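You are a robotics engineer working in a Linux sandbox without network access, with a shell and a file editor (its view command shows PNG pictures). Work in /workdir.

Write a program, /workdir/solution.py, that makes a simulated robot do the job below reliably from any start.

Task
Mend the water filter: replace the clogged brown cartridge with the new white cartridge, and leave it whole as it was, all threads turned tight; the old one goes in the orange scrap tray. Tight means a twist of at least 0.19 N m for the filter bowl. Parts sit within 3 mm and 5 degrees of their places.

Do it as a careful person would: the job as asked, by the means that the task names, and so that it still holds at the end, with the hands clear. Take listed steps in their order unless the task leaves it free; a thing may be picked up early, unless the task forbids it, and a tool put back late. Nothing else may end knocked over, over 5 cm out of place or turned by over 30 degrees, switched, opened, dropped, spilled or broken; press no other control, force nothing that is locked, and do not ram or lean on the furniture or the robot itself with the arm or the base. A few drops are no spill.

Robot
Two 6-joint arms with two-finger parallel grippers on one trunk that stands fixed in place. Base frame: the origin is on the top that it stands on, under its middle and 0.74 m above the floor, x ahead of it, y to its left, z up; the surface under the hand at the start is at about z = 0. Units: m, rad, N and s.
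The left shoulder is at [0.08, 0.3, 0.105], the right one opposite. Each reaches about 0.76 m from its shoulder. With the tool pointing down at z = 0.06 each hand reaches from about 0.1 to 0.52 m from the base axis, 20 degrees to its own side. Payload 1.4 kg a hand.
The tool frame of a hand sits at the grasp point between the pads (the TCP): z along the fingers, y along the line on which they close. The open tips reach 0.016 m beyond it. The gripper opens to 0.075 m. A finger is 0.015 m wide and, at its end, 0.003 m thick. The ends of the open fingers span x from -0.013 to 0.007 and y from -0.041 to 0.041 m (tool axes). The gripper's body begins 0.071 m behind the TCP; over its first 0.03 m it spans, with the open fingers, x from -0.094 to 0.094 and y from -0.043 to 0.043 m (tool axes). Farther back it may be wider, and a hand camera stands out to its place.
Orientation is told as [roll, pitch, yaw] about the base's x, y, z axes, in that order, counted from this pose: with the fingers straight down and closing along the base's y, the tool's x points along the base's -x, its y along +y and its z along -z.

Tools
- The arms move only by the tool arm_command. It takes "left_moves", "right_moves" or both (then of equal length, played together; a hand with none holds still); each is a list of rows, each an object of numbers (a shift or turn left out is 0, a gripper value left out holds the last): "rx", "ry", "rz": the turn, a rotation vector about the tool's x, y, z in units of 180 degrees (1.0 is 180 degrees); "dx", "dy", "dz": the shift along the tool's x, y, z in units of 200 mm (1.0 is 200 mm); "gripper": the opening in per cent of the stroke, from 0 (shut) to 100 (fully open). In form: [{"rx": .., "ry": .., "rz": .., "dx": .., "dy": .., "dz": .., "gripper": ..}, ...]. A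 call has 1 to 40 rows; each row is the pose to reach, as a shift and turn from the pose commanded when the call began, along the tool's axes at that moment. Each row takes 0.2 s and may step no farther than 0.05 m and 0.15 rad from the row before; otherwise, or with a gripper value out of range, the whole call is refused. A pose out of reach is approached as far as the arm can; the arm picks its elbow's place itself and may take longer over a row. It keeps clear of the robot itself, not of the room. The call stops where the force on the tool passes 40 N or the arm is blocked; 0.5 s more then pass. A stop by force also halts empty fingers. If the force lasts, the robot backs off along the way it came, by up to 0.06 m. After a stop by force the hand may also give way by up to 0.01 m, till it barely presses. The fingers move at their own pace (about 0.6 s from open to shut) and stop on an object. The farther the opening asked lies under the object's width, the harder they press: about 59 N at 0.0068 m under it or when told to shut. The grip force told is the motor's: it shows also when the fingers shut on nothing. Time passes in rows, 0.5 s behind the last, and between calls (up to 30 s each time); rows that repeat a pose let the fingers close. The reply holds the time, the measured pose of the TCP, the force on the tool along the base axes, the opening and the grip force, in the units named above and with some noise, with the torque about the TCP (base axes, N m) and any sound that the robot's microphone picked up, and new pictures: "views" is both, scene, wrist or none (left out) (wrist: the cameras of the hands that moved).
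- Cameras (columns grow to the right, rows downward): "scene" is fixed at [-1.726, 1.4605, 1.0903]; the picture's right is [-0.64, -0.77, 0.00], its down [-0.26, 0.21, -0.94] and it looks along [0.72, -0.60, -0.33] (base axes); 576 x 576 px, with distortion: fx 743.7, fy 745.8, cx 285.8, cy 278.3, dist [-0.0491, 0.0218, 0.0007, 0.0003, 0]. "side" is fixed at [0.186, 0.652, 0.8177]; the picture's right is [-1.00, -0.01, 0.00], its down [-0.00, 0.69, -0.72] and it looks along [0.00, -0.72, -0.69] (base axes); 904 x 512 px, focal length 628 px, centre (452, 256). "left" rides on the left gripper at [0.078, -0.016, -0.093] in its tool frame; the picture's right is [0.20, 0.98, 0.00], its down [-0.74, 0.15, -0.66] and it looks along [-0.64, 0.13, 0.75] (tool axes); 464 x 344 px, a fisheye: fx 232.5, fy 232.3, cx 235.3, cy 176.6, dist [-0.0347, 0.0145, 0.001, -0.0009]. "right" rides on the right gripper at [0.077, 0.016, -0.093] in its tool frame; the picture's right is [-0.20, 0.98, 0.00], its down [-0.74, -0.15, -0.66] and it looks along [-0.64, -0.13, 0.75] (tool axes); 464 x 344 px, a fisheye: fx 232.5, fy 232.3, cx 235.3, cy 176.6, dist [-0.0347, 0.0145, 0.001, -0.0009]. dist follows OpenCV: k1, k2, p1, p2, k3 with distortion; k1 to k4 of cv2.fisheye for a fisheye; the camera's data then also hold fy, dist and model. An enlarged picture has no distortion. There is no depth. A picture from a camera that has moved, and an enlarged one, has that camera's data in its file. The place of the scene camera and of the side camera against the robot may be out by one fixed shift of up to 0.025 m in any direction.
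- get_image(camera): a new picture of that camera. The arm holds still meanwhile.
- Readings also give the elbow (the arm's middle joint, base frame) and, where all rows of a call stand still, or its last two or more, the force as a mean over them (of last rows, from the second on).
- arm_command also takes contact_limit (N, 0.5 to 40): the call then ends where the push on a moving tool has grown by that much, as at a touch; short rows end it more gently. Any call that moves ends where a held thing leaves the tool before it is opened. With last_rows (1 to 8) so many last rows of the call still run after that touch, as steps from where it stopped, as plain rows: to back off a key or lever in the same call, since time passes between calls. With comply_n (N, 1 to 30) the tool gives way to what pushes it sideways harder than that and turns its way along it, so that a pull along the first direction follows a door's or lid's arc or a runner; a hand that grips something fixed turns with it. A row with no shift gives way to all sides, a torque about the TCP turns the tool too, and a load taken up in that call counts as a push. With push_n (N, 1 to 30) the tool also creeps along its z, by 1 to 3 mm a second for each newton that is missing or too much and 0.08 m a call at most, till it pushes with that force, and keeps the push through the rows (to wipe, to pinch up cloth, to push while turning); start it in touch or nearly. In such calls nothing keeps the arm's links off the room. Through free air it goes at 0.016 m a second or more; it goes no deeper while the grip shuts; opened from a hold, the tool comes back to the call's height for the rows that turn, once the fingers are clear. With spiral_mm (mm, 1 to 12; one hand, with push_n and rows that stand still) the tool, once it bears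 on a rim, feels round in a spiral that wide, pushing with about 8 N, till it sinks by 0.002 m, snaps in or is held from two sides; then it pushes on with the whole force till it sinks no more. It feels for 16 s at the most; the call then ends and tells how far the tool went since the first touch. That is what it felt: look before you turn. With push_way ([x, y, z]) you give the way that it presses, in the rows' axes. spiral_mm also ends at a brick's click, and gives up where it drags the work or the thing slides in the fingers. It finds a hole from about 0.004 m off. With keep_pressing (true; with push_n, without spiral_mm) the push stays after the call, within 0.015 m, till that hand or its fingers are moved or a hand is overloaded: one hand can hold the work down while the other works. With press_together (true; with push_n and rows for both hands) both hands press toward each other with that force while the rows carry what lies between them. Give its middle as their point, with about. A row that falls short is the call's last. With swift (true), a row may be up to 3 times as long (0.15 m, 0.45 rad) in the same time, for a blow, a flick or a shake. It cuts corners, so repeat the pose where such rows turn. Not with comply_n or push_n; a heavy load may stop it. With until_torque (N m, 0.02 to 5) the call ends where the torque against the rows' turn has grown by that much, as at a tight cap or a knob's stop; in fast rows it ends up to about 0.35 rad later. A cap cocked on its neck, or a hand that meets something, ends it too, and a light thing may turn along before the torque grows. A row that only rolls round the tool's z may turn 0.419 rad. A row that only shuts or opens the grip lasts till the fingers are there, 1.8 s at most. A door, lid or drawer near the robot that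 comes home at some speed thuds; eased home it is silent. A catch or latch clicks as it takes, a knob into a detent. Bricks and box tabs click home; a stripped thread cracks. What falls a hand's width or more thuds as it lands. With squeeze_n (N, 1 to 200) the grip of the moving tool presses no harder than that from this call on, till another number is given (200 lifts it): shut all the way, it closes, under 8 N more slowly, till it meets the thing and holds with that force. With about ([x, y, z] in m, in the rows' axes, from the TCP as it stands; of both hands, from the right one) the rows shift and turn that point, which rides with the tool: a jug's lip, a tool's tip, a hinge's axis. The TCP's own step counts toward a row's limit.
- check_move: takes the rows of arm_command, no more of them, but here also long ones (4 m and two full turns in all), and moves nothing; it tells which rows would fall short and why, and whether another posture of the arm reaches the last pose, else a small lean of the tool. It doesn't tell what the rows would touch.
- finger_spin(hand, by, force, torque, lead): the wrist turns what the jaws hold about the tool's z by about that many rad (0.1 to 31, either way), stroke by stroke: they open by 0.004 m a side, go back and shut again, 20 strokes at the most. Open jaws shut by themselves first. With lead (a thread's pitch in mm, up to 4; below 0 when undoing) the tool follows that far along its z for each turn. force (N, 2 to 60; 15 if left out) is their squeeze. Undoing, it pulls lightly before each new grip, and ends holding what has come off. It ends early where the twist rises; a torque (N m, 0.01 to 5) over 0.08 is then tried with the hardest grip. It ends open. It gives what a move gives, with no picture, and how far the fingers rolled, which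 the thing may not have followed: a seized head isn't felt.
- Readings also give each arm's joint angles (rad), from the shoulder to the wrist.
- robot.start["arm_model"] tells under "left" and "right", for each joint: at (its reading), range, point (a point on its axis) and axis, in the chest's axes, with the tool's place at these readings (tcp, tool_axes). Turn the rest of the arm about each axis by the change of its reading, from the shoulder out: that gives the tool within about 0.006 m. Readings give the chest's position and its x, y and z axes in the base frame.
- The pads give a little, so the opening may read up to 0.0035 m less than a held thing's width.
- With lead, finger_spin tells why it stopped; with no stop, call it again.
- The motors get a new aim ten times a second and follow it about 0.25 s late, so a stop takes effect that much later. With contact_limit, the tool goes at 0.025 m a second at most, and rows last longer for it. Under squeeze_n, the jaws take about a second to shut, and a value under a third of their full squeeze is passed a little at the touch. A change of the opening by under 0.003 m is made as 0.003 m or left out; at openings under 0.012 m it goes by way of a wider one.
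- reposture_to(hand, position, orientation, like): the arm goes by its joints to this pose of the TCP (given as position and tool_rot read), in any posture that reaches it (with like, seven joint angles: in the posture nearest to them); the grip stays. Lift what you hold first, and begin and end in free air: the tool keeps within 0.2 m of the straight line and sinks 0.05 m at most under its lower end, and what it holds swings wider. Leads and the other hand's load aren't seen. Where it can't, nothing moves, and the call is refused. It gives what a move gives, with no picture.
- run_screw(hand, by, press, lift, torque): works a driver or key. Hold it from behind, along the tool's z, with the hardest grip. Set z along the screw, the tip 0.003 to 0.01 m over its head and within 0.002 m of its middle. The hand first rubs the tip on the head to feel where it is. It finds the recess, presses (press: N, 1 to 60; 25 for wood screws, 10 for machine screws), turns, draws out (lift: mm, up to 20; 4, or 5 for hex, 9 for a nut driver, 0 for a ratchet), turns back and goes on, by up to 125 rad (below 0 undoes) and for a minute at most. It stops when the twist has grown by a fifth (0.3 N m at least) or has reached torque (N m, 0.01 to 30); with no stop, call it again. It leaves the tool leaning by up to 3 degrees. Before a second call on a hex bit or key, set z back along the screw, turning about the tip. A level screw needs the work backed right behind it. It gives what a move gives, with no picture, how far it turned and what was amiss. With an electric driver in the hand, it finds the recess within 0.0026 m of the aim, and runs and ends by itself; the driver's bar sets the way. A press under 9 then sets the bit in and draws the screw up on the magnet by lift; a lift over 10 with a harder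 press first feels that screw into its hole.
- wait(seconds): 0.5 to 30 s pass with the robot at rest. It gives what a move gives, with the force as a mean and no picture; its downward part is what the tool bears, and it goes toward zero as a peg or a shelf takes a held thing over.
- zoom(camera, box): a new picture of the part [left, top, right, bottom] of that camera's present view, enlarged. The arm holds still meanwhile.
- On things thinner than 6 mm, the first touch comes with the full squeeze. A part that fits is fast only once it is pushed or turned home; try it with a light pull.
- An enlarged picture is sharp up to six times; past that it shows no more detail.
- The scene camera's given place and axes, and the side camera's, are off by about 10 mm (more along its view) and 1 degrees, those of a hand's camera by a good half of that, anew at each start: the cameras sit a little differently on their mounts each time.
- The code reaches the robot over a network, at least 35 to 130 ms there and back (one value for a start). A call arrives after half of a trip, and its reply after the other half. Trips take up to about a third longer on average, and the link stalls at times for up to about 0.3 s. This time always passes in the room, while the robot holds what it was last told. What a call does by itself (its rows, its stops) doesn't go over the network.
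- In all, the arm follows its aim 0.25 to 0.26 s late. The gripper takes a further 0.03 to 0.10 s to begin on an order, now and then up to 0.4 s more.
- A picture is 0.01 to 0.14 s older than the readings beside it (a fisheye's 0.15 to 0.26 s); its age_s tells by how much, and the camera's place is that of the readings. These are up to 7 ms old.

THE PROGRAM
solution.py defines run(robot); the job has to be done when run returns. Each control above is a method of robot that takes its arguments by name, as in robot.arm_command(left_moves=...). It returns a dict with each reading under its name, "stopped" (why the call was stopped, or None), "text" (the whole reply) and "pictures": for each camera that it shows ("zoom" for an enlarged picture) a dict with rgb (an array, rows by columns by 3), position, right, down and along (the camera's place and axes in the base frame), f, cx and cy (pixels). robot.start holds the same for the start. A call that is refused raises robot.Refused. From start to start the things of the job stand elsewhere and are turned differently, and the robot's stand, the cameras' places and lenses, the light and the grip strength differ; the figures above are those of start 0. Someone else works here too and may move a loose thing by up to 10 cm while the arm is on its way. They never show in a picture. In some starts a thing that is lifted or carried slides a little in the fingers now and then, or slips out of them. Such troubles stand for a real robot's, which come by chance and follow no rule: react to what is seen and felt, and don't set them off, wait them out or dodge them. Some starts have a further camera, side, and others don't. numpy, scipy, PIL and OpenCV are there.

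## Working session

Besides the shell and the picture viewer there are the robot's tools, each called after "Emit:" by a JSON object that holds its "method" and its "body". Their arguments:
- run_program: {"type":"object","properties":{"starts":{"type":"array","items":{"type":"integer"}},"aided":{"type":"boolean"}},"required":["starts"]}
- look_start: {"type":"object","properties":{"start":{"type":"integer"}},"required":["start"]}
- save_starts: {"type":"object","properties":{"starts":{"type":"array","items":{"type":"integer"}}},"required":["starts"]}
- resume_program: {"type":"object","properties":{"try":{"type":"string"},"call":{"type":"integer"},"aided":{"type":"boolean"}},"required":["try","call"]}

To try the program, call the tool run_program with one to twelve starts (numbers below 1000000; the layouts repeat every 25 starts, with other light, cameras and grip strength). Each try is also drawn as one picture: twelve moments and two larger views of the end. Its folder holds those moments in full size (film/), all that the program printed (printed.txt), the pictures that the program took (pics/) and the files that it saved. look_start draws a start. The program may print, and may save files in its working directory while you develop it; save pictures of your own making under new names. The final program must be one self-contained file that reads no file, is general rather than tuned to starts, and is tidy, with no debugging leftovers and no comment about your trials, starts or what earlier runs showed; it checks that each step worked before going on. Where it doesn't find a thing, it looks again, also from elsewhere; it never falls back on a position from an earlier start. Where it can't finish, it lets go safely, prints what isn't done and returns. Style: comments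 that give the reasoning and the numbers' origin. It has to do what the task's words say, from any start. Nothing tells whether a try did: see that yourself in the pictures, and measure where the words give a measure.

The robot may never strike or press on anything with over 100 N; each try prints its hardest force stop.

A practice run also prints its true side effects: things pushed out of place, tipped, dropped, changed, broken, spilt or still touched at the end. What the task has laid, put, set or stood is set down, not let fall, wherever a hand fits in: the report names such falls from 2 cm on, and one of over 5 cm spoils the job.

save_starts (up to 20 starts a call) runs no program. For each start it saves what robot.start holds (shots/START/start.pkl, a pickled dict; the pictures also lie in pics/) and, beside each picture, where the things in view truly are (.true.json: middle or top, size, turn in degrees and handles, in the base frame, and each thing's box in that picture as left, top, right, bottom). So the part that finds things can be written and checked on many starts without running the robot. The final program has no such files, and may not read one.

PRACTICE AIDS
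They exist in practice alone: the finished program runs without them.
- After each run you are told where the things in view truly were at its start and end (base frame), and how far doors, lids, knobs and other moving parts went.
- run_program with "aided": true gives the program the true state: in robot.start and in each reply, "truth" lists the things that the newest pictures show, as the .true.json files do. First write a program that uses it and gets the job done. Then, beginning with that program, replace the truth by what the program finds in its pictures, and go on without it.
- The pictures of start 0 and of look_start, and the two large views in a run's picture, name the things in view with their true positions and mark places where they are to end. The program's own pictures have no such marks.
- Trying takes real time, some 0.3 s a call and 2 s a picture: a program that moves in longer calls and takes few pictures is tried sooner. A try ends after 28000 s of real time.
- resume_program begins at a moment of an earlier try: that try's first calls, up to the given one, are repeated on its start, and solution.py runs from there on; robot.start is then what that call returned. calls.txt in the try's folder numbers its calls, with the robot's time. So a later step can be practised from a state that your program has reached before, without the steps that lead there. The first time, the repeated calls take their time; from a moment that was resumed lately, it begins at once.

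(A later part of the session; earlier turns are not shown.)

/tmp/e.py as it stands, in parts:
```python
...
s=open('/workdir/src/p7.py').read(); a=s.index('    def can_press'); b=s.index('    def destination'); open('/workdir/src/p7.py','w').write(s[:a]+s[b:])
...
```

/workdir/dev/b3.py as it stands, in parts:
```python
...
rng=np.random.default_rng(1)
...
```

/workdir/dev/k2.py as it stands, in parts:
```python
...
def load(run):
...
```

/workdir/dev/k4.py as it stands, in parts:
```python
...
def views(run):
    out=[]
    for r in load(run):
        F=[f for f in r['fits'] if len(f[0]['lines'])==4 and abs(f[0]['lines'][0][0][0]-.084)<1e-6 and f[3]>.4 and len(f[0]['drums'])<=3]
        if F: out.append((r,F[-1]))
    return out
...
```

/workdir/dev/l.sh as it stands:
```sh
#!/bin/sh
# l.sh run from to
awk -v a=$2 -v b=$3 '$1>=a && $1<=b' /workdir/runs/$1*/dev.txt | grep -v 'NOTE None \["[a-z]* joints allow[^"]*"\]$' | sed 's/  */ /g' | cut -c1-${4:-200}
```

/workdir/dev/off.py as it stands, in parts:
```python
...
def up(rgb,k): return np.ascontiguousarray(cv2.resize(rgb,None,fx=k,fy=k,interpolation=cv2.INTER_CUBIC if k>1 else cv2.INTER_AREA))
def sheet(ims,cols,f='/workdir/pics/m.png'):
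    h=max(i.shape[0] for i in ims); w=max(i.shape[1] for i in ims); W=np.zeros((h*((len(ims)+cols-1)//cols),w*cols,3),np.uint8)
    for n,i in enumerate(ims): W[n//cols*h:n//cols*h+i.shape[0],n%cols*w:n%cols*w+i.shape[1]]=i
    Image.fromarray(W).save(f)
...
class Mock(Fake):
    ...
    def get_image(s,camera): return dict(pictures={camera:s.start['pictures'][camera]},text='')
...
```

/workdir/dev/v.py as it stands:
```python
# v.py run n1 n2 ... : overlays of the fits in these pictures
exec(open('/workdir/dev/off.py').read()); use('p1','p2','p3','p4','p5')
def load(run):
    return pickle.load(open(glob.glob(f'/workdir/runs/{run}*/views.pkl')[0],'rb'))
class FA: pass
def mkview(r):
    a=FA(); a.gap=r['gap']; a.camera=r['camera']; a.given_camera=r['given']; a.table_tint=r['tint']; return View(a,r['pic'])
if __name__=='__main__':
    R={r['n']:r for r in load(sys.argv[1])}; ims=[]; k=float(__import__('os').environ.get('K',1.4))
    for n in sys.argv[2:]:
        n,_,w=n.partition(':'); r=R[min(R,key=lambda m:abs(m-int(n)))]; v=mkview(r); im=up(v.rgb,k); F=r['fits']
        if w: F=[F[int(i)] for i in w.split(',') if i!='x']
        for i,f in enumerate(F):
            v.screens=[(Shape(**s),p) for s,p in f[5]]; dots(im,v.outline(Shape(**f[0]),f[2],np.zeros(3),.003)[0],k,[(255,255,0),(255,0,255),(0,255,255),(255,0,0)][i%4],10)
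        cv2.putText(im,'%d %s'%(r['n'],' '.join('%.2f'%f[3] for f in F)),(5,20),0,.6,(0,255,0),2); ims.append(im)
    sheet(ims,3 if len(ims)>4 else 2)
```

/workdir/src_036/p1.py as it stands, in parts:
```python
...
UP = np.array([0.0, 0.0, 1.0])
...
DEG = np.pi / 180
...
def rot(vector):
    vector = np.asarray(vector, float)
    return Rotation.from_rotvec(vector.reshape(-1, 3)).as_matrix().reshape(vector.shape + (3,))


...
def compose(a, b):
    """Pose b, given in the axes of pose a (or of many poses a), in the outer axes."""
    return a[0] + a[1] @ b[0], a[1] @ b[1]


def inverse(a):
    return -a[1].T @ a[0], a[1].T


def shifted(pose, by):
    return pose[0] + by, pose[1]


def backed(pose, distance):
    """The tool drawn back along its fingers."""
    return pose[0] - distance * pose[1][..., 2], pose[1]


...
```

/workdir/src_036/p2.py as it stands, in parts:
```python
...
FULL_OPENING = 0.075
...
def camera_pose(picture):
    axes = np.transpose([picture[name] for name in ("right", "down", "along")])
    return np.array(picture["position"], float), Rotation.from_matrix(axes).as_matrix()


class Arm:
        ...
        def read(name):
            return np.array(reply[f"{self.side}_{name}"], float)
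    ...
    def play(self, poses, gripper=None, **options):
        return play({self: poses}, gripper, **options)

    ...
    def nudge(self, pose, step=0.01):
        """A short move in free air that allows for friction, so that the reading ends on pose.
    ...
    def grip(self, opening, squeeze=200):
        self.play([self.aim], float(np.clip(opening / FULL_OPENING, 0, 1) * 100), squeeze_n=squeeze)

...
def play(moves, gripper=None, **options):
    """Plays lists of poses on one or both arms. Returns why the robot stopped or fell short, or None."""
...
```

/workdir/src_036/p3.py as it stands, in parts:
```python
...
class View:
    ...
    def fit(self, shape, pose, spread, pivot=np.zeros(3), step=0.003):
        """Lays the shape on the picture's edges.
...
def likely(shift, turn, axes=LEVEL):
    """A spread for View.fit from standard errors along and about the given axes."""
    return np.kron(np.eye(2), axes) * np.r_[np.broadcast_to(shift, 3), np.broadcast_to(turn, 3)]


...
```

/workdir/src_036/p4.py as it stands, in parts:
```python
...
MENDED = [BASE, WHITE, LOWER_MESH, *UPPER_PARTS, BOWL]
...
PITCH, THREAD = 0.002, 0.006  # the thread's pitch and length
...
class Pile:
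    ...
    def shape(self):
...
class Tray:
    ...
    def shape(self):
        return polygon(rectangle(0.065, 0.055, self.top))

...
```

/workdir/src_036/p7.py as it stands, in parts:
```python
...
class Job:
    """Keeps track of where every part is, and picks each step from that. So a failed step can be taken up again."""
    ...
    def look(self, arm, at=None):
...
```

View /workdir/pics/m.png

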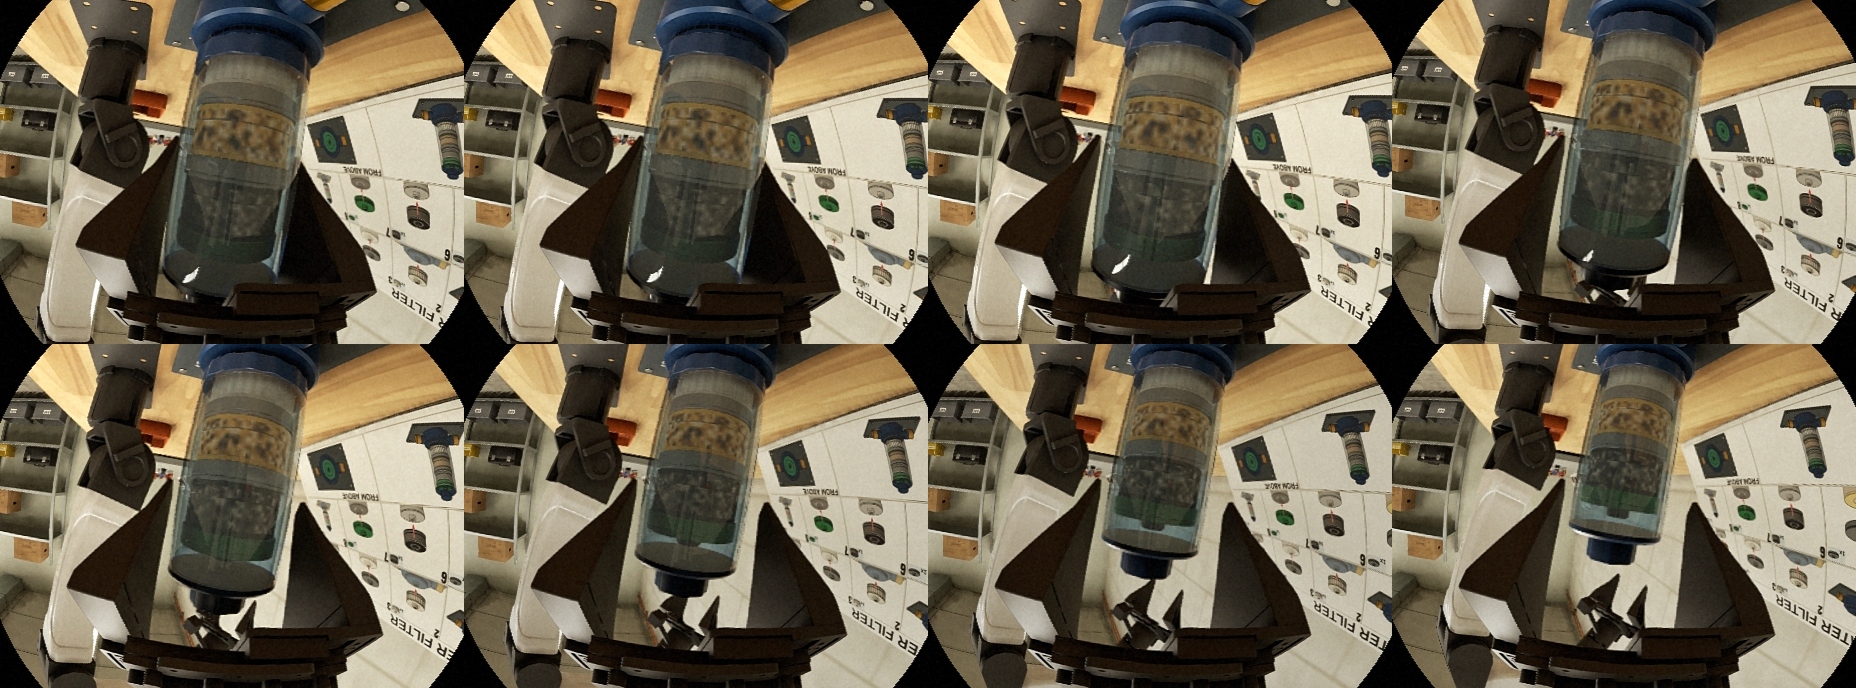

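```bash
cd /workdir; cat > src/x1.py <<'EOF'

np.set_printoptions(precision=1, suppress=True, linewidth=250)
def run(robot):
    import pickle
    st=pickle.load(open('/workdir/runs/036_start164/state_612.pkl','rb'))
    V=[v for v in pickle.load(open('/workdir/runs/036_start164/views.pkl','rb')) if v['n']==641][0]
    class R_:
        start=st['start']; Refused=robot.Refused
        def __getattr__(s,n): return getattr(robot,n)
    job=Job(R_()); arm=job.arms[0]
    arm.pose=compose(camera_pose(V['pic']),inverse(arm.given_camera)); arm.gap=.0669
    arm.aim=arm.pose[0]+np.array([-0.7,-0.3,-3.2])/1000, rot(np.array([.3,-.2,-.1])*DEG)@arm.pose[1]
    out=backed(arm.pose,0.0761)
    def show(tag): print(tag,arm.pose[0]*1000,arm.force,'%.1f'%(arm.gap*1000))
    arm.play([arm.pose]); show('relaxed')
    arm.grip(FULL_OPENING); show('open')
    arm.nudge(out); show('back')
    robot.get_image(camera='left')
EOF
./b.sh p1.py p2.py p3.py p4.py p5.py p6.py p7.py p8.py x1.py
```

```text
(no output)
```

Emit:
{"method": "resume_program", "body": {"try": "036_start164", "call": 641, "aided": true}}

```text
start 164: the program ran to its end; ended at 793 s after 4 calls; force stops 0; side effects: none; picture: runs/039_start164/film.png
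truly, at the start (base frame, m): white cartridge middle [0.233, -0.359, 0.016], turned 84.0 degrees; mesh screen middle [0.165, -0.17, 0.076], turned -90.0 degrees; resin cartridge middle [0.165, -0.17, 0.093], turned -90.0 degrees; mesh screen middle [0.165, -0.17, 0.111], turned -90.0 degrees; carbon cartridge middle [0.165, -0.17, 0.128], turned -90.0 degrees; top strainer middle [0.165, -0.17, 0.146], turned -90.0 degrees; filter bowl middle [0.165, -0.17, 0.107], turned -90.0 degrees; clogged brown cartridge middle [0.165, -0.17, 0.058], turned -90.0 degrees; orange scrap tray top [0.083, -0.521, 0.004], turned -91.0 degrees; filter leaflet middle [0.42, -0.194, 0.133], turned -78.0 degrees; orange scrap tray middle [0.083, -0.521, 0.014], turned -91.0 degrees
truly, at the end (base frame, m): 
relaxed [ 167.7 -163.8  111.2] [ 1.1 -3.1  0.2] 66.9
open [ 168.5 -166.1  113.1] [ 0.9 -4.8  1.3] 74.9
back [ 153.2 -106.4  159. ] [ 0.7 -4.2  1.2] 74.9
```

```bash
cd /workdir; python3 - <<'EOF'
exec(open('/workdir/dev/off.py').read()); import cv2
fs=sorted(glob.glob('/workdir/runs/039_start164/pics/*left.png'))[-1:]+sorted(glob.glob('/workdir/runs/036_start164/pics/*left.png'))[-6:]
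print(fs)
sheet([np.array(Image.open(f).convert('RGB')) for f in fs],4)
EOF
```

```text
['/workdir/runs/039_start164/pics/698_left.png', '/workdir/runs/036_start164/pics/690_left.png', '/workdir/runs/036_start164/pics/692_left.png', '/workdir/runs/036_start164/pics/696_left.png', '/workdir/runs/036_start164/pics/700_left.png', '/workdir/runs/036_start164/pics/704_left.png', '/workdir/runs/036_start164/pics/708_left.png']
```

View /workdir/pics/m.png

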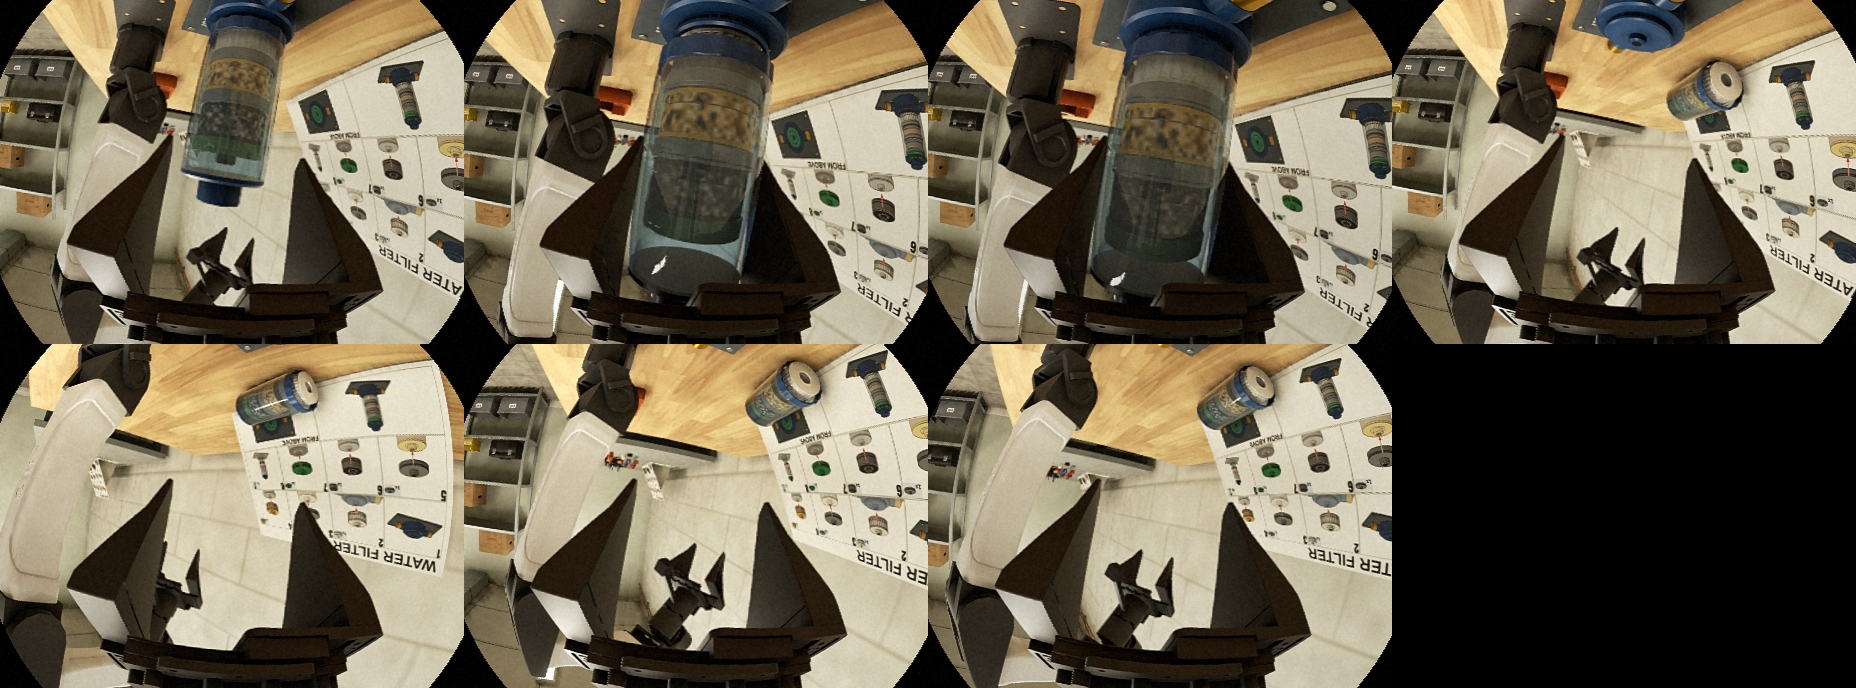

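```bash
cd /workdir; cat > src/x1.py <<'EOF'

np.set_printoptions(precision=1, suppress=True, linewidth=250)
def run(robot):
    import pickle
    st=pickle.load(open('/workdir/runs/036_start164/state_612.pkl','rb'))
    V=[v for v in pickle.load(open('/workdir/runs/036_start164/views.pkl','rb')) if v['n']==641][0]
    class R_:
        start=st['start']; Refused=robot.Refused
        def __getattr__(s,n): return getattr(robot,n)
    job=Job(R_()); arm=job.arms[0]; arm.camera=V['camera']
    arm.pose=compose(camera_pose(V['pic']),inverse(arm.given_camera)); arm.gap=.0669
    arm.aim=arm.pose[0]+np.array([-0.7,-0.3,-3.2])/1000, rot(np.array([.3,-.2,-.1])*DEG)@arm.pose[1]
    home=arm.pose; base=V['fits'][-1][2]; rng=np.random.default_rng(1); job.filter.parts=list(MENDED); job.filter.loose=THREAD
    for k in range(30):
        arm.play([arm.pose]); a=arm.pose; r=arm.grip(FULL_OPENING); arm.play([arm.aim]*3)
        v=job.look(arm); s=v.fit(job.filter.shape(),base,likely(.003,.012),job.filter.pivot)
        print(k,'released at',(a[0]-home[0])*1000,'jump',(arm.pose[0]-a[0])*1000,arm.force,'match %.2f'%s.match)
        arm.nudge(shifted(home,-0.002*UP)); arm.grip(0,30)
        if arm.gap<.06: print('GONE'); break
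        arm.nudge(shifted(arm.pose,0.006*UP)); arm.nudge(shifted(home,np.r_[rng.normal(0,.001,2),rng.uniform(-.001,.002)]),.002)
EOF
./b.sh p1.py p2.py p3.py p4.py p5.py p6.py p7.py p8.py x1.py
```

```text
(no output)
```

Emit:
{"method": "resume_program", "body": {"try": "036_start164", "call": 641, "aided": true}}

```text
start 164: the program ran to its end; ended at 1034 s after 240 calls; force stops 0; side effects: wf bowl is still touched; picture: runs/040_start164/film.png
truly, at the start (base frame, m): white cartridge middle [0.233, -0.359, 0.016], turned 84.0 degrees; mesh screen middle [0.165, -0.17, 0.076], turned -90.0 degrees; resin cartridge middle [0.165, -0.17, 0.093], turned -90.0 degrees; mesh screen middle [0.165, -0.17, 0.111], turned -90.0 degrees; carbon cartridge middle [0.165, -0.17, 0.128], turned -90.0 degrees; top strainer middle [0.165, -0.17, 0.146], turned -90.0 degrees; filter bowl middle [0.165, -0.17, 0.107], turned -90.0 degrees; clogged brown cartridge middle [0.165, -0.17, 0.058], turned -90.0 degrees; orange scrap tray top [0.083, -0.521, 0.004], turned -91.0 degrees; filter leaflet middle [0.42, -0.194, 0.133], turned -78.0 degrees; orange scrap tray middle [0.083, -0.521, 0.014], turned -91.0 degrees
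truly, at the end (base frame, m): 
0 released at [ 0.4  0.8 -0.9] jump [-0.2 -2.3  2.6] [ 0.   1.8 -1.5] match 0.76
1 released at [-0.2  1.3 -0.9] jump [ 0.  -1.   0.7] [-0.2 -2.1 -0.1] match 0.78
2 released at [1.1 0.2 1.3] jump [-1.3 -1.9  2.7] [-0.5  1.  -1.8] match 0.75
3 released at [0.2 1.  2.2] jump [-0.2 -0.5  0.7] [-0.2  3.6 -1.2] match 0.77
4 released at [1.3 0.5 1.5] jump [ 0.3 -1.1  1. ] [ 0.1 -0.5  0.1] match 0.80
5 released at [ 0.8 -0.5  1.4] jump [ 0.1 -1.1  1.3] [-0.5 -0.8  0. ] match 0.78
6 released at [ 1.8 -0.1  1.7] jump [-0.1 -0.5  0.4] [-0.2 -1.1 -0.4] match 0.76
7 released at [ 0.2 -0.3  2.9] jump [-0.7 -0.4  0.5] [ 1.7 -3.7  0.4] match 0.78
8 released at [0.2 0.3 3.8] jump [ 0.4 -0.7  0.7] [-0.3  0.4 -1.9] match 0.76
9 released at [-0.4 -1.6  3.9] jump [-0.2 -1.   0.9] [ 0.9  1.1 -1. ] match 0.80
10 released at [-0.7  0.4  3.2] jump [ 0.3 -0.5  0.6] [ 0.5 -0.7  0.1] match 0.77
11 released at [-0.4  0.3  2.3] jump [ 0.3 -0.4  0.8] [ 0.   1.1 -0.9] match 0.75
12 released at [1.5 1.9 4. ] jump [ 0.  -0.9  1.4] [-0.1  0.1 -1.8] match 0.79
13 released at [1.8 0.2 1.2] jump [-0.2 -0.9  1.1] [ 0.4  0.1 -0.7] match 0.75
14 released at [ 2.1 -0.3  2.4] jump [-0.2 -0.3  0.5] [-1.  -0.5 -0.7] match 0.73
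15 released at [ 1.2 -0.6  2.7] jump [-0.3 -0.5  0.1] [ 0.  -0.5 -0.1] match 0.77
16 released at [-0.2  1.5  1.3] jump [-0.2 -0.2  0.1] [-0.2 -1.4  0.6] match 0.78
17 released at [ 0.8 -1.2  4.2] jump [-0.4  0.3 -0.6] [ 0.5 -0.6 -1.1] match 0.76
18 released at [-0.1 -1.3  2.1] jump [-0.2 -0.4  0.2] [ 0.2  0.  -0.6] match 0.76
19 released at [-1.2  1.8  1.6] jump [-0.1 -0.1  0.6] [ 0.2 -0.5 -2.1] match 0.78
20 released at [1.6 0.4 3.1] jump [ 0.9 -1.2  1.5] [-2.5  0.6 -1.4] match 0.75
21 released at [0.6 0.7 1.9] jump [ 0.9 -1.9  2.2] [-0.3  3.  -0.5] match 0.75
22 released at [-0.3  0.2  1.4] jump [ 0.4 -0.9  1.4] [-0.9  1.3 -1.4] match 0.76
23 released at [-0.3  2.1  0.6] jump [ 0.4 -1.6  2.3] [-0.8  3.  -1.3] match 0.75
24 released at [-0.8  1.2  1. ] jump [-0.2 -0.3 -0.4] [ 0.   0.3 -0.3] match 0.78
25 released at [-1.6  1.4  1.1] jump [ 1.  -1.2  2.5] [-0.7 -0.3 -0.5] match 0.76
26 released at [-0.3  1.9  1.7] jump [-0.6 -0.2  0.3] [ 1.2 -2.6  0.4] match 0.78
27 released at [-0.5 -1.5  5.5] jump [ 0.2 -0.3  1.3] [ 0.3 -0.7  0.3] match 0.77
28 released at [1.3 0.5 0.9] jump [-0.3 -0.4  0.6] [ 0.1  0.8 -0.1] match 0.75
29 released at [-1.  -0.5  3. ] jump [0.  0.  0.2] [ 1.4 -1.7 -0.1] match 0.76
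```

```bash
cd /workdir; cat > dev/f.py <<'EOF'
# end views of tries: f.py run start...
exec(open('/workdir/dev/off.py').read()); import cv2
ims=[]
for s in sys.argv[2:] or sorted(d.split('start')[1] for d in glob.glob(f'/workdir/runs/{sys.argv[1]}_*')):
    f=sorted(glob.glob(f'/workdir/runs/{sys.argv[1]}_start{s}/film/*.png'))[-1]; im=np.array(Image.open(f).convert('RGB')); h,w=im.shape[:2]
    im=up(im,460/h); cv2.putText(im,s,(5,24),0,.8,(255,0,0),2); ims.append(im)
sheet(ims,4 if len(ims)>4 else len(ims))
EOF
python3 dev/f.py 036 152 168 170; sh dev/l.sh 036_start171 340 382 190 | grep -v "head pan" | grep -v "<- fit" | head -70
```

```text
 340 430.5 . l n2 p [-17.7 98.3 31.7] aim-p [-0.3 0.7 0.7] [0.4 -0.1 -0.6] F [ 0.8 -0.1 -1.5] T [-50.0 0.0 60.0] gap 74.9 Y-132/73
 341 430.5 LOOK l tray(170 -137 14 t0) whit(3 109 16 t0) resi(381 -311 16 t0) mesh(381 -311 34 t0) carb(381 -311 51 t0) brow(165 130 58 t0) top (381 -311 69 t0) bowl(377 -148 73 t0 y-132) me
 341 430.5 fit 0.73 L0.24 at [-18.4 91.0 12.1] moved [-0.2 0.1 0.4] lean [2.0 4.1] <- follow
 342 431.5 . l n2 p [-18.7 99.2 31.5] aim-p [-0.3 -0.3 0.6] [0.1 0.2 0.2] F [ 2.6 0.9 -1.3] T [-40.0 10.0 -20.0] gap 74.9 Y-132/73
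 343 431.5 LOOK l tray(170 -137 14 t0) whit(3 109 16 t0) resi(381 -311 16 t0) mesh(381 -311 34 t0) carb(381 -311 51 t0) brow(165 130 58 t0) top (381 -311 69 t0) bowl(377 -148 73 t0 y-132) me
 343 431.5 fit 0.80 L0.24 at [-19.4 90.9 12.0] moved [-0.9 -0.0 -0.1] lean [2.0 4.1] <- follow
 344 432.6 . l n2 p [-18.9 98.1 32.5] aim-p [-0.5 -4.2 1.9] [-0.9 0.1 0.4] F [ 2.5 0.3 -0.9] T [80.0 -20.0 -50.0] gap 74.9 Y-132/73
 345 432.6 LOOK l tray(170 -137 14 t0) whit(3 109 16 t0) resi(381 -311 16 t0) mesh(381 -311 34 t0) carb(381 -311 51 t0) brow(165 130 58 t0) top (381 -311 69 t0) bowl(377 -148 73 t0 y-132) me
 345 432.6 fit 0.85 L0.24 at [-19.2 90.1 12.3] moved [0.2 -0.8 0.3] lean [2.0 4.3] <- follow
 346 434.2 . l n1 g0 30 p [-18.1 96.5 33.8] aim-p [-1.3 -2.6 0.6] [-0.5 0.2 0.2] F [2.3 1.4 2.3] T [120.0 70.0 -70.0] gap 50.7 Y-132/73
 347 434.2 LOOK l tray(170 -137 14 t0) whit(4 109 16 t0) resi(381 -311 16 t0) mesh(381 -311 34 t0) carb(381 -311 51 t0) brow(165 130 58 t0) top (381 -311 69 t0) bowl(377 -148 73 t0 y-132) me
 347 434.2 fit 0.72 L0.17 at [-18.1 90.7 12.2] moved [1.0 0.6 -0.1] lean [2.0 4.0] <- follow
 348 437.4 . l n13 p [-16.2 100.3 79.6] aim-p [0.1 -0.4 -0.2] [-0.3 -0.1 0.3] F [ 0.5 0. -3.1] T [20.0 20.0 0.0] gap 50.7 Y-132/73
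 349 437.4 LOOK l tray(170 -137 14 t0) resi(381 -311 16 t0) mesh(381 -311 34 t0) carb(381 -311 51 t0) brow(165 130 58 t0) whit(5 112 62 t0) top (381 -311 69 t0) bowl(377 -148 73 t0 y-132) me
 349 437.4 > parting white cartridge whi 
 349 437.4 < parting whi
 349 437.4 > recover
 349 437.4 STEP ['bas+bro+low', 'bow', 'res+upp+car+str'] ['whi', None]
 349 437.4 > set_aside left
 351 445.2 . l n31 p [206.0 437.8 67.1] aim-p [1.7 1.3 -0.7] [-0.0 -0.5 0.5] F [1.7 0. 1.6] T [-40.0 40.0 -10.0] gap 50.7 Y-132/73
 352 445.2 LOOK l resi(381 -311 16 t0) mesh(381 -311 34 t0) carb(381 -311 51 t0) whit(210 431 53 t1) brow(165 130 58 t0) top (381 -311 69 t0) bowl(377 -148 73 t0 y-132) mesh(165 130 76 t0)
 353 446.4 . l n3 p [207.6 439.0 56.8] aim-p [0.9 1.4 -0.8] [0.3 -0.4 0.7] F [0.9 0.1 1.9] T [-50.0 60.0 -50.0] gap 44.9 Y-132/73
 353 446.4 > lower left 0.0600
 354 448.2 NOTE stopped in row 1 (left hand): the held thing left the tool; the commanded pose is now the measured one ['stopped in row 1 (left hand): the held thing left the tool; the comma
 354 448.2 . l n1 p [208.7 439.6 56.9] aim-p [0.0 0.0 0.0] [0.0 0.0 0.0] F [0.5 1. 0.8] T [30.0 10.0 -30.0] gap 0.0 Y-132/73
 354 448.2 ! TROUBLE the left hand was stopped on its way down: stopped in row 1 (left hand): the held thing left the tool; the commanded pose is now the measured one
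 354 448.2 ! TROUBLE the left hand was stopped on its way down: stopped in row 1 (left hand): the held thing left the tool; the commanded pose is now the measured one
 354 448.2 > recover
 354 448.2 > lose left
 354 448.2 > withdraw left
 355 449.0 . l n1 p [208.8 439.5 57.0] aim-p [-0.1 0.1 -0.1] [0.0 0.1 0.1] F [1.2 1.3 0.3] T [-20.0 10.0 -30.0] gap 0.0 Y-132/73
 356 450.3 . l n1 g100 200 p [208.8 439.3 56.7] aim-p [-0.1 0.3 0.2] [-0.1 0.0 0.1] F [-2.2 1.1 0. ] T [20.0 10.0 -40.0] gap 74.9 Y-132/73
 357 451.3 . l n2 p [208.3 439.8 56.0] aim-p [0.0 -0.4 0.7] [-0.1 -0.1 -0.0] F [-0.3 -0.8 -1.3] T [10.0 0.0 -40.0] gap 74.9 Y-132/73
 357 451.3 > seek white cartridge
 359 455.3 . l n16 p [321.3 302.5 328.9] aim-p [-1.3 -2.5 1.1] [-1.1 0.2 -0.1] F [-0.8 0.1 -2.9] T [60.0 -30.0 20.0] gap 74.9 Y-132/73
 362 458.4 . l n12 p [212.0 86.6 331.8] aim-p [-2.9 0.4 -1.8] [0.6 0.1 -0.8] F [2.3 0.7 1.5] T [-50.0 -40.0 80.0] gap 74.9 Y-132/73
 365 464.9 . l n29 p [207.9 87.1 330.5] aim-p [1.2 -0.1 -0.5] [0.8 -0.9 -0.1] F [ 1.4 -0.5 1.4] T [-10.0 30.0 10.0] gap 74.9 Y-132/73
 368 468.0 . l n12 p [317.4 300.8 329.3] aim-p [2.6 -0.8 0.7] [-0.3 -0.3 0.4] F [ 0.1 -1. 0.9] T [0.0 30.0 -30.0] gap 74.9 Y-132/73
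 371 471.1 . l n12 p [211.2 513.4 328.8] aim-p [-2.1 -0.4 1.2] [0.0 -0.1 0.8] F [ 1.8 -0.8 2.8] T [40.0 0.0 -90.0] gap 74.9 Y-132/73
 374 477.6 . l n29 p [207.3 514.8 328.0] aim-p [1.8 -1.8 2.0] [-0.1 -0.7 -0.0] F [1.6 0. 1.6] T [20.0 70.0 -10.0] gap 74.9 Y-132/73
 377 481.9 . l n18 p [320.6 449.8 329.2] aim-p [-0.8 0.2 0.8] [0.5 0.4 -0.3] F [-2.2 0.2 -3.7] T [-30.0 -80.0 -40.0] gap 74.9 Y-132/73
 377 481.9 STEP ['bas+bro+low', 'bow', 'res+upp+car+str', 'whi'] [None, None]
 377 481.9 > take filter bro+low left h0.033/t10 -0.7179
 378 483.4 . l n1 g100 200 p [320.5 450.0 329.4] aim-p [-0.7 -0.0 0.6] [0.4 0.4 -0.3] F [-1.2 0.4 -3.2] T [-40.0 -50.0 0.0] gap 74.9 Y-132/73
 380 488.4 . l n22 p [145.9 150.1 126.7] aim-p [-0.3 2.1 -0.6] [0.9 -0.2 0.6] F [0.7 1.4 0.1] T [-20.0 50.0 -50.0] gap 74.9 Y-132/73
 381 488.4 LOOK l tray(170 -137 14 t0) whit(211 428 16 t0) resi(381 -311 16 t0) mesh(381 -311 34 t0) carb(381 -311 51 t0) brow(165 130 58 t0) top (381 -311 69 t0) bowl(377 -148 73 t0 y-132) 
 381 488.4 fit 0.65 L1.13 at [160.4 113.9 4.5] moved [9.1 -33.4 4.5] lean [-1.6 2.2] <- first_sight
 381 488.4 ! TROUBLE the filter stands 0.026 m from where it was seen
 381 488.4 > recover
 381 488.4 STEP ['bas+bro+low', 'bow', 'res+upp+car+str', 'whi'] [None, None]
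 381 488.4 > take filter bro+low left h0.033/t10 -1.0831
 382 489.5 . l n1 g100 200 p [145.8 150.4 126.6] aim-p [-0.2 1.8 -0.5] [0.8 -0.2 0.6] F [0.5 0.4 2.7] T [-50.0 50.0 -40.0] gap 74.9 Y-132/73
```

View /workdir/pics/m.png

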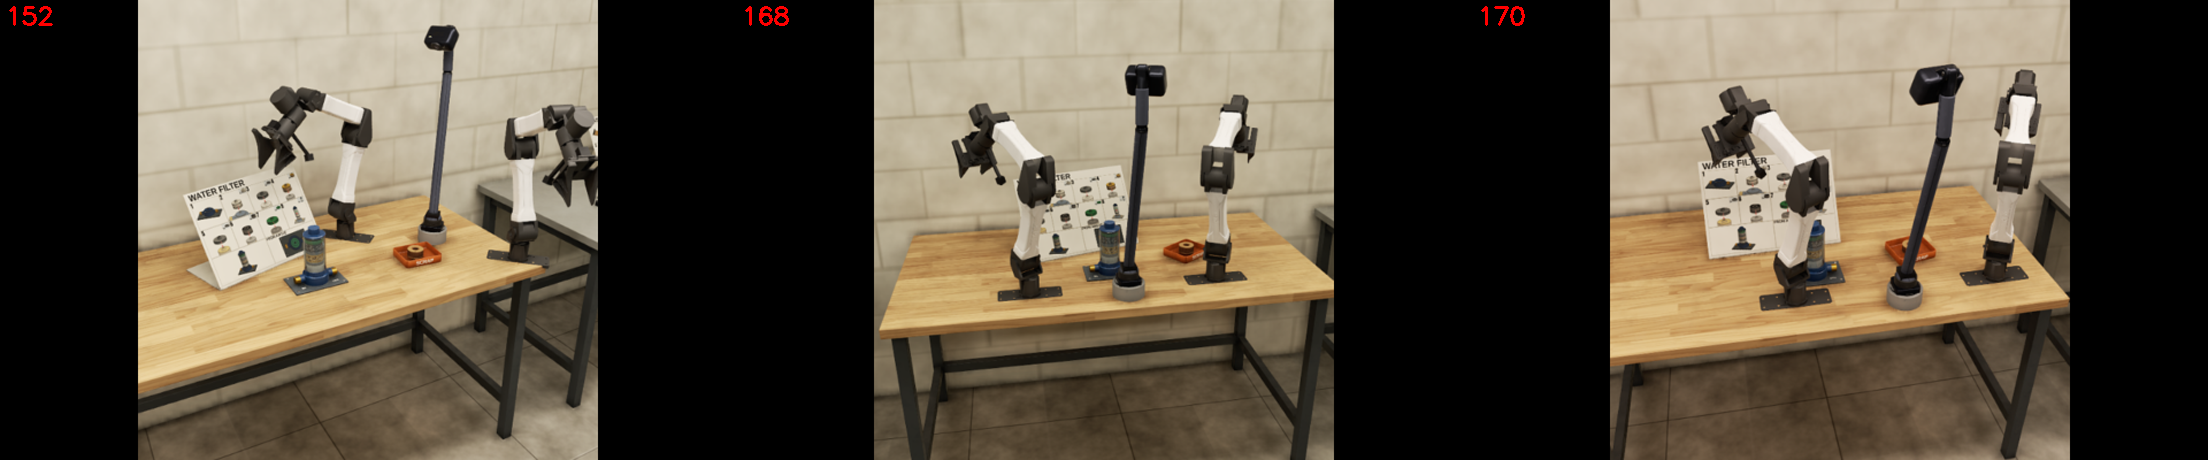

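```bash
cd /workdir; sh dev/l.sh 036_start156 316 340 190 | grep -v "head pan\|LOOK" | grep -v "<- fit" | head -50; echo; sh dev/l.sh 036_start171 594 608 190 | grep -v "head pan\|LOOK" | head -50
```

```text
 316 460.9 . r n18 p [317.6 -449.3 327.3] aim-p [2.2 -0.7 2.7] [-0.1 -1.1 0.2] F [-0.3 0.2 -1.9] T [30.0 60.0 -40.0] gap 66.0 Y154/73
 318 468.3 . l n33 p [78.8 -88.6 89.8] aim-p [0.4 -1.2 -2.0] [0.1 -0.0 -0.7] F [-0.7 2.7 0.8] T [10.0 20.0 60.0] gap 53.4 Y154/73
 319 468.3 fit 0.89 L0.23 at [72.2 -94.4 1.7] moved [-7.5 -3.0 1.7] lean [-0.3 2.6] <- first_sight
 319 468.3 > centre left white cartridge 0.0700 0.0030
 320 469.6 . l n2 p [70.6 -91.5 90.1] aim-p [0.2 -0.4 0.2] [-0.5 -0.4 0.3] F [ 0.5 -1.3 -0.1] T [20.0 30.0 -70.0] gap 53.4 Y154/73
 321 469.6 fit 0.82 L0.23 at [70.4 -95.1 2.2] moved [-1.7 -0.7 0.5] lean [-0.4 2.7] <- follow
 321 469.6 > centre left white cartridge 0.0460 0.0020
 322 471.3 . l n4 p [68.9 -91.1 64.3] aim-p [0.6 -2.7 0.1] [-0.5 -0.2 0.4] F [ 0.9 -3.2 -0.3] T [50.0 60.0 -40.0] gap 53.4 Y154/73
 323 471.3 fit 0.78 L0.19 at [70.5 -93.8 1.3] moved [0.1 1.3 -1.0] lean [-0.5 3.1] <- follow
 323 471.3 > centre left white cartridge 0.0370 0.0010
 324 472.5 . l n2 p [69.9 -90.0 55.4] aim-p [-0.3 -2.3 1.6] [-0.7 0.2 -0.3] F [ 0. -4.6 -0.4] T [60.0 -20.0 -20.0] gap 53.4 Y154/73
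 325 472.5 fit 0.79 L0.15 at [71.1 -96.0 3.6] moved [0.7 -2.2 2.3] lean [-0.4 2.7] <- follow
 326 473.8 . l n2 p [70.7 -92.8 58.3] aim-p [-0.5 0.7 -0.5] [0.7 0.5 -0.6] F [-0.6 5. -1.5] T [-30.0 -60.0 70.0] gap 53.4 Y154/73
 327 473.8 fit 0.71 L0.18 at [71.7 -93.8 2.4] moved [0.6 2.2 -1.2] lean [-0.6 3.1] <- follow
 328 475.1 . l n2 p [69.6 -91.5 56.0] aim-p [-0.6 -1.5 1.6] [-0.5 0.4 -0.7] F [ 0.5 -4.9 1.4] T [20.0 -30.0 20.0] gap 53.4 Y154/73
 329 475.1 fit 0.76 L0.17 at [71.1 -94.5 4.6] moved [-0.6 -0.7 2.2] lean [-0.5 2.6] <- follow
 330 476.3 . l n2 p [70.9 -93.6 59.8] aim-p [-1.1 2.8 -1.2] [0.8 0.3 -0.5] F [-0.6 5.9 -0.9] T [-40.0 -60.0 50.0] gap 53.4 Y154/73
 331 476.3 fit 0.80 L0.18 at [71.9 -93.3 2.2] moved [0.8 1.1 -2.4] lean [-0.5 2.9] <- follow
 332 477.6 . l n2 p [69.4 -91.6 56.1] aim-p [0.8 -0.9 1.2] [-0.5 -0.1 0.1] F [ 0.6 -2.3 -0.8] T [40.0 40.0 20.0] gap 53.4 Y154/73
 333 477.6 fit 0.86 L0.17 at [70.4 -94.5 4.1] moved [-1.5 -1.2 1.9] lean [-0.3 2.5] <- follow
 334 478.8 . l n2 p [70.0 -93.7 59.8] aim-p [-1.3 2.8 -1.7] [0.8 0.5 0.1] F [-0.4 -1.5 0.7] T [10.0 -70.0 -30.0] gap 53.4 Y154/73
 335 478.8 fit 0.81 L0.18 at [71.2 -93.4 1.6] moved [0.8 1.2 -2.5] lean [-0.4 2.9] <- follow
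 336 480.1 . l n2 p [69.4 -92.0 56.2] aim-p [0.1 -0.7 0.7] [-0.4 -0.0 -0.4] F [-0.2 -5. 0.5] T [10.0 10.0 30.0] gap 53.4 Y154/73
 337 480.1 fit 0.68 L0.17 at [70.7 -94.6 4.2] moved [-0.6 -1.2 2.6] lean [-0.2 2.5] <- follow
 338 481.3 . l n2 p [70.9 -93.7 60.3] aim-p [-1.7 2.6 -2.1] [1.0 0.6 0.3] F [-0.4 3.7 -1.3] T [-30.0 -50.0 -40.0] gap 53.4 Y154/73
 339 481.3 fit 0.85 L0.18 at [71.6 -93.9 2.3] moved [1.0 0.7 -1.9] lean [-0.3 2.8] <- follow
 339 481.3 ! TROUBLE the left hand stays 0.0025 m off its place at the white cartridge
 339 481.3 ! TROUBLE the left hand stays 0.0025 m off its place at the white cartridge
 339 481.3 > recover
 340 483.2 . l n5 p [69.5 -92.2 89.3] aim-p [0.2 2.3 2.5] [0.5 -0.1 0.2] F [ 0.8 1.2 -1.7] T [-60.0 0.0 -40.0] gap 53.4 Y154/73
 340 483.2 STEP ['bas', 'whi', 'bow', 'res+upp+car+str'] ['low', None]
 340 483.2 > stack left white cartridge -0.2852

 594 686.5 > parting bowl bow 
 594 686.5 fit 0.25 L0.35 at [380.7 -145.3 13.3] moved [-2.0 -2.9 -1.6] lean [-4.6 0.4] <- fit
 594 686.5 fit 0.79 L0.38 at [376.9 -145.2 57.4] moved [0.0 0.0 0.0] lean [-4.0 0.9] <- fit
 594 686.5 < parting bow
 594 686.5 > recover
 594 686.5 STEP ['bas+whi+low+res+upp+car+str'] [None, 'bow']
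 594 686.5 > stack right filter 1.3650
 596 691.0 . r n18 p [137.0 66.6 251.5] aim-p [-3.5 2.7 2.2] [0.4 0.6 0.4] F [ 0.3 -2.9 -3. ] T [60.0 -40.0 -20.0] gap 67.1 Y-82/234
 597 691.0 fit 0.81 L0.37 at [142.3 74.8 178.3] moved [-0.1 -0.1 0.0] lean [-3.6 -2.8] <- fit
 597 691.0 fit 0.84 L0.37 at [142.3 74.8 178.3] moved [-0.1 -0.1 0.0] lean [-3.6 -2.7] <- fit
 597 691.0 fit 0.52 L0.40 at [164.1 153.7 -4.0] moved [10.8 6.6 -4.0] lean [-1.2 0.1] <- first_sight
 597 691.0 > centre right filter 0.1805 0.0030
 598 693.8 . r n10 p [160.4 148.4 250.7] aim-p [-4.0 -0.0 -2.2] [-0.2 0.8 0.2] F [-1.4 -5.1 -5.3] T [70.0 -30.0 0.0] gap 67.1 Y-81/234
 599 693.8 fit 0.78 L0.38 at [162.6 152.8 177.1] moved [-0.3 0.0 -0.1] lean [-1.5 0.2] <- fit
 599 693.8 fit 0.77 L0.38 at [162.6 152.9 177.1] moved [-0.3 0.0 -0.1] lean [-1.5 0.2] <- fit
 599 693.8 fit 0.49 L0.08 at [167.1 154.3 -2.5] moved [3.0 0.6 1.4] lean [-1.0 0.1] <- follow
 599 693.8 > centre right filter 0.1567 0.0020
 600 695.3 . r n4 p [164.9 147.4 225.6] aim-p [-3.4 3.5 3.6] [1.5 0.1 0.1] F [ 1.2 4. -0.1] T [-80.0 -10.0 -10.0] gap 67.1 Y-81/208
 601 695.3 fit 0.86 L0.37 at [166.1 151.2 152.1] moved [-0.0 0.2 0.0] lean [-0.6 0.9] <- fit
 601 695.3 fit 0.86 L0.37 at [166.1 151.2 152.1] moved [0.0 0.2 0.0] lean [-0.6 0.9] <- fit
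 601 695.3 fit 0.27 L0.15 at [168.1 157.2 1.3] moved [0.9 3.0 3.8] lean [-1.0 0.3] <- follow
 601 695.3 fit 0.51 L0.20 at [170.9 159.2 5.4] moved [3.8 4.9 7.9] lean [-1.4 1.0] <- follow
 602 696.5 . r n2 p [164.5 158.4 235.7] aim-p [-0.8 -1.1 -1.3] [-0.8 -0.3 0.1] F [-1.5 -5.1 -4.1] T [60.0 30.0 0.0] gap 67.1 Y-82/219
 603 696.5 fit 0.83 L0.37 at [166.2 161.7 162.2] moved [0.0 0.1 -0.0] lean [-1.3 0.9] <- fit
 603 696.5 fit 0.83 L0.37 at [166.2 161.7 162.2] moved [0.0 0.1 -0.0] lean [-1.3 0.9] <- fit
 603 696.5 fit 0.56 L0.15 at [171.9 160.7 14.6] moved [1.0 1.6 9.2] lean [-1.4 1.4] <- follow
 604 697.6 . r n2 p [167.7 161.7 245.8] aim-p [-1.1 -2.7 -3.0] [-1.2 -0.1 0.3] F [-0.6 -6.1 -6.1] T [70.0 40.0 -40.0] gap 67.1 Y-82/229
 605 697.6 fit 0.81 L0.37 at [170.0 164.8 172.1] moved [0.0 -0.1 -0.0] lean [-1.8 1.1] <- fit
 605 697.6 fit 0.82 L0.37 at [170.0 164.9 172.1] moved [0.0 -0.0 -0.0] lean [-1.8 1.1] <- fit
 605 697.6 fit 0.20 L0.23 at [176.6 163.5 19.2] moved [4.8 2.7 4.6] lean [-1.2 1.7] <- follow
 605 697.6 fit 0.47 L0.23 at [172.5 160.0 28.1] moved [0.6 -0.8 13.5] lean [-1.4 0.9] <- follow
 606 699.0 . r n3 p [168.3 160.2 258.1] aim-p [-2.9 -3.1 -1.9] [-0.6 0.3 0.6] F [-1. -5. -5.6] T [70.0 -20.0 -70.0] gap 67.1 Y-81/241
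 607 699.0 fit 0.77 L0.37 at [170.5 163.0 184.1] moved [0.0 -0.0 0.0] lean [-1.4 1.1] <- fit
 607 699.0 fit 0.77 L0.37 at [170.5 163.0 184.1] moved [-0.0 -0.0 0.0] lean [-1.4 1.1] <- fit
 607 699.0 fit 0.22 L0.23 at [174.3 162.4 30.6] moved [1.8 2.4 2.5] lean [-1.2 1.2] <- follow
 607 699.0 fit 0.23 L0.23 at [174.4 162.0 30.2] moved [2.0 2.0 2.2] lean [-1.2 1.5] <- follow
 607 699.0 ! TROUBLE the filter was lost from sight
 607 699.0 ! TROUBLE the filter was lost from sight
 607 699.0 > recover
 608 700.4 . r n3 p [157.5 148.4 246.1] aim-p [-3.5 1.5 3.5] [1.4 0.7 -0.0] F [1. 6.2 1.7] T [-80.0 -30.0 -30.0] gap 67.1 Y-81/228
 608 700.4 STEP ['bas+whi+low+res+upp+car+str'] [None, 'bow']
 608 700.4 > stack right filter 1.3569
```

```bash
cd /workdir; K=1.25 python3 dev/v.py 036_start171 597:0,2 599:0,2 601:0,2 601:0,3 603:0,2 605:0,2; sh dev/l.sh 036_start171 608 626 190 | grep -v "head pan\|LOOK" | grep -v "<- fit"
```

```text
 608 700.4 . r n3 p [157.5 148.4 246.1] aim-p [-3.5 1.5 3.5] [1.4 0.7 -0.0] F [1. 6.2 1.7] T [-80.0 -30.0 -30.0] gap 67.1 Y-81/228
 608 700.4 STEP ['bas+whi+low+res+upp+car+str'] [None, 'bow']
 608 700.4 > stack right filter 1.3569
 610 702.9 . r n8 p [138.8 79.2 255.4] aim-p [-0.3 -2.7 -1.6] [-0.6 -0.2 0.5] F [0.7 0.5 0.4] T [80.0 40.0 -20.0] gap 67.1 Y-82/238
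 611 702.9 fit 0.69 L0.41 at [167.9 159.9 19.9] moved [9.3 5.8 19.9] lean [-3.5 -3.2] <- first_sight
 611 702.9 > centre right filter 0.1805 0.0030
 612 705.2 . r n8 p [153.6 140.2 271.9] aim-p [-0.3 -1.3 -0.6] [-0.7 -0.4 0.3] F [ 0.5 -4.9 -5.7] T [100.0 100.0 -30.0] gap 67.1 Y-82/254
 613 705.2 fit 0.79 L0.05 at [169.4 159.9 17.3] moved [1.5 0.1 -2.5] lean [-3.4 -3.3] <- follow
 613 705.2 > centre right filter 0.1567 0.0020
 614 707.0 . r n4 p [155.3 141.4 244.7] aim-p [-0.5 1.2 3.6] [1.0 -0.1 0.4] F [0.1 4.9 1.1] T [-80.0 40.0 -20.0] gap 67.1 Y-81/226
 615 707.0 fit 0.75 L0.23 at [170.0 160.5 18.8] moved [0.6 0.6 1.5] lean [-3.4 -3.5] <- follow
 615 707.0 > centre right filter 0.1329 0.0020
 616 708.5 . r n4 p [158.0 143.4 224.4] aim-p [-1.3 1.2 2.5] [1.1 0.1 0.2] F [0.9 4.8 0.7] T [-80.0 10.0 -40.0] gap 67.1 Y-82/206
 617 708.5 fit 0.65 L0.32 at [168.3 159.0 19.4] moved [-1.7 -1.5 0.6] lean [-3.4 -3.9] <- follow
 618 709.8 . r n2 p [154.9 141.0 224.6] aim-p [-1.7 0.9 2.8] [0.8 0.5 -0.2] F [2.3 5. 1.8] T [-80.0 0.0 20.0] gap 67.1 Y-82/206
 619 709.8 fit 0.68 L0.33 at [166.5 159.5 19.3] moved [-1.8 0.5 -0.1] lean [-3.5 -4.0] <- follow
 619 709.8 > centre right filter 0.1091 0.0020
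 620 711.4 . r n4 p [155.8 142.3 200.6] aim-p [-1.2 0.6 2.1] [0.6 0.6 -0.6] F [0.3 4.5 1.1] T [-90.0 -20.0 0.0] gap 67.1 Y-82/182
 621 711.4 fit 0.72 L0.43 at [166.7 160.0 19.6] moved [0.2 0.5 0.3] lean [-3.8 -4.1] <- follow
 621 711.4 > centre right filter 0.0853 0.0020
 622 713.0 . r n4 p [155.5 144.2 177.6] aim-p [-0.7 1.1 -0.6] [0.4 0.3 -0.4] F [0.3 0.1 0.8] T [-110.0 0.0 50.0] gap 67.1 Y-82/159
 623 713.0 fit 0.61 L0.74 at [163.8 156.5 18.5] moved [-2.9 -3.5 -1.1] lean [-3.3 -3.7] <- follow
 624 714.1 . r n2 p [156.0 142.9 175.9] aim-p [-3.1 -1.1 1.6] [0.3 0.7 0.0] F [ 0.1 4.1 -0.7] T [0.0 -30.0 0.0] gap 67.1 Y-82/157
 625 714.1 fit 0.69 L0.69 at [164.0 155.0 19.4] moved [0.2 -1.5 0.9] lean [-2.8 -3.5] <- follow
 626 715.3 . r n2 p [155.9 142.3 180.1] aim-p [-2.0 -3.4 -1.0] [-0.5 1.1 -0.1] F [-0.4 1. -3.7] T [20.0 -10.0 -40.0] gap 67.1 Y-82/161
```

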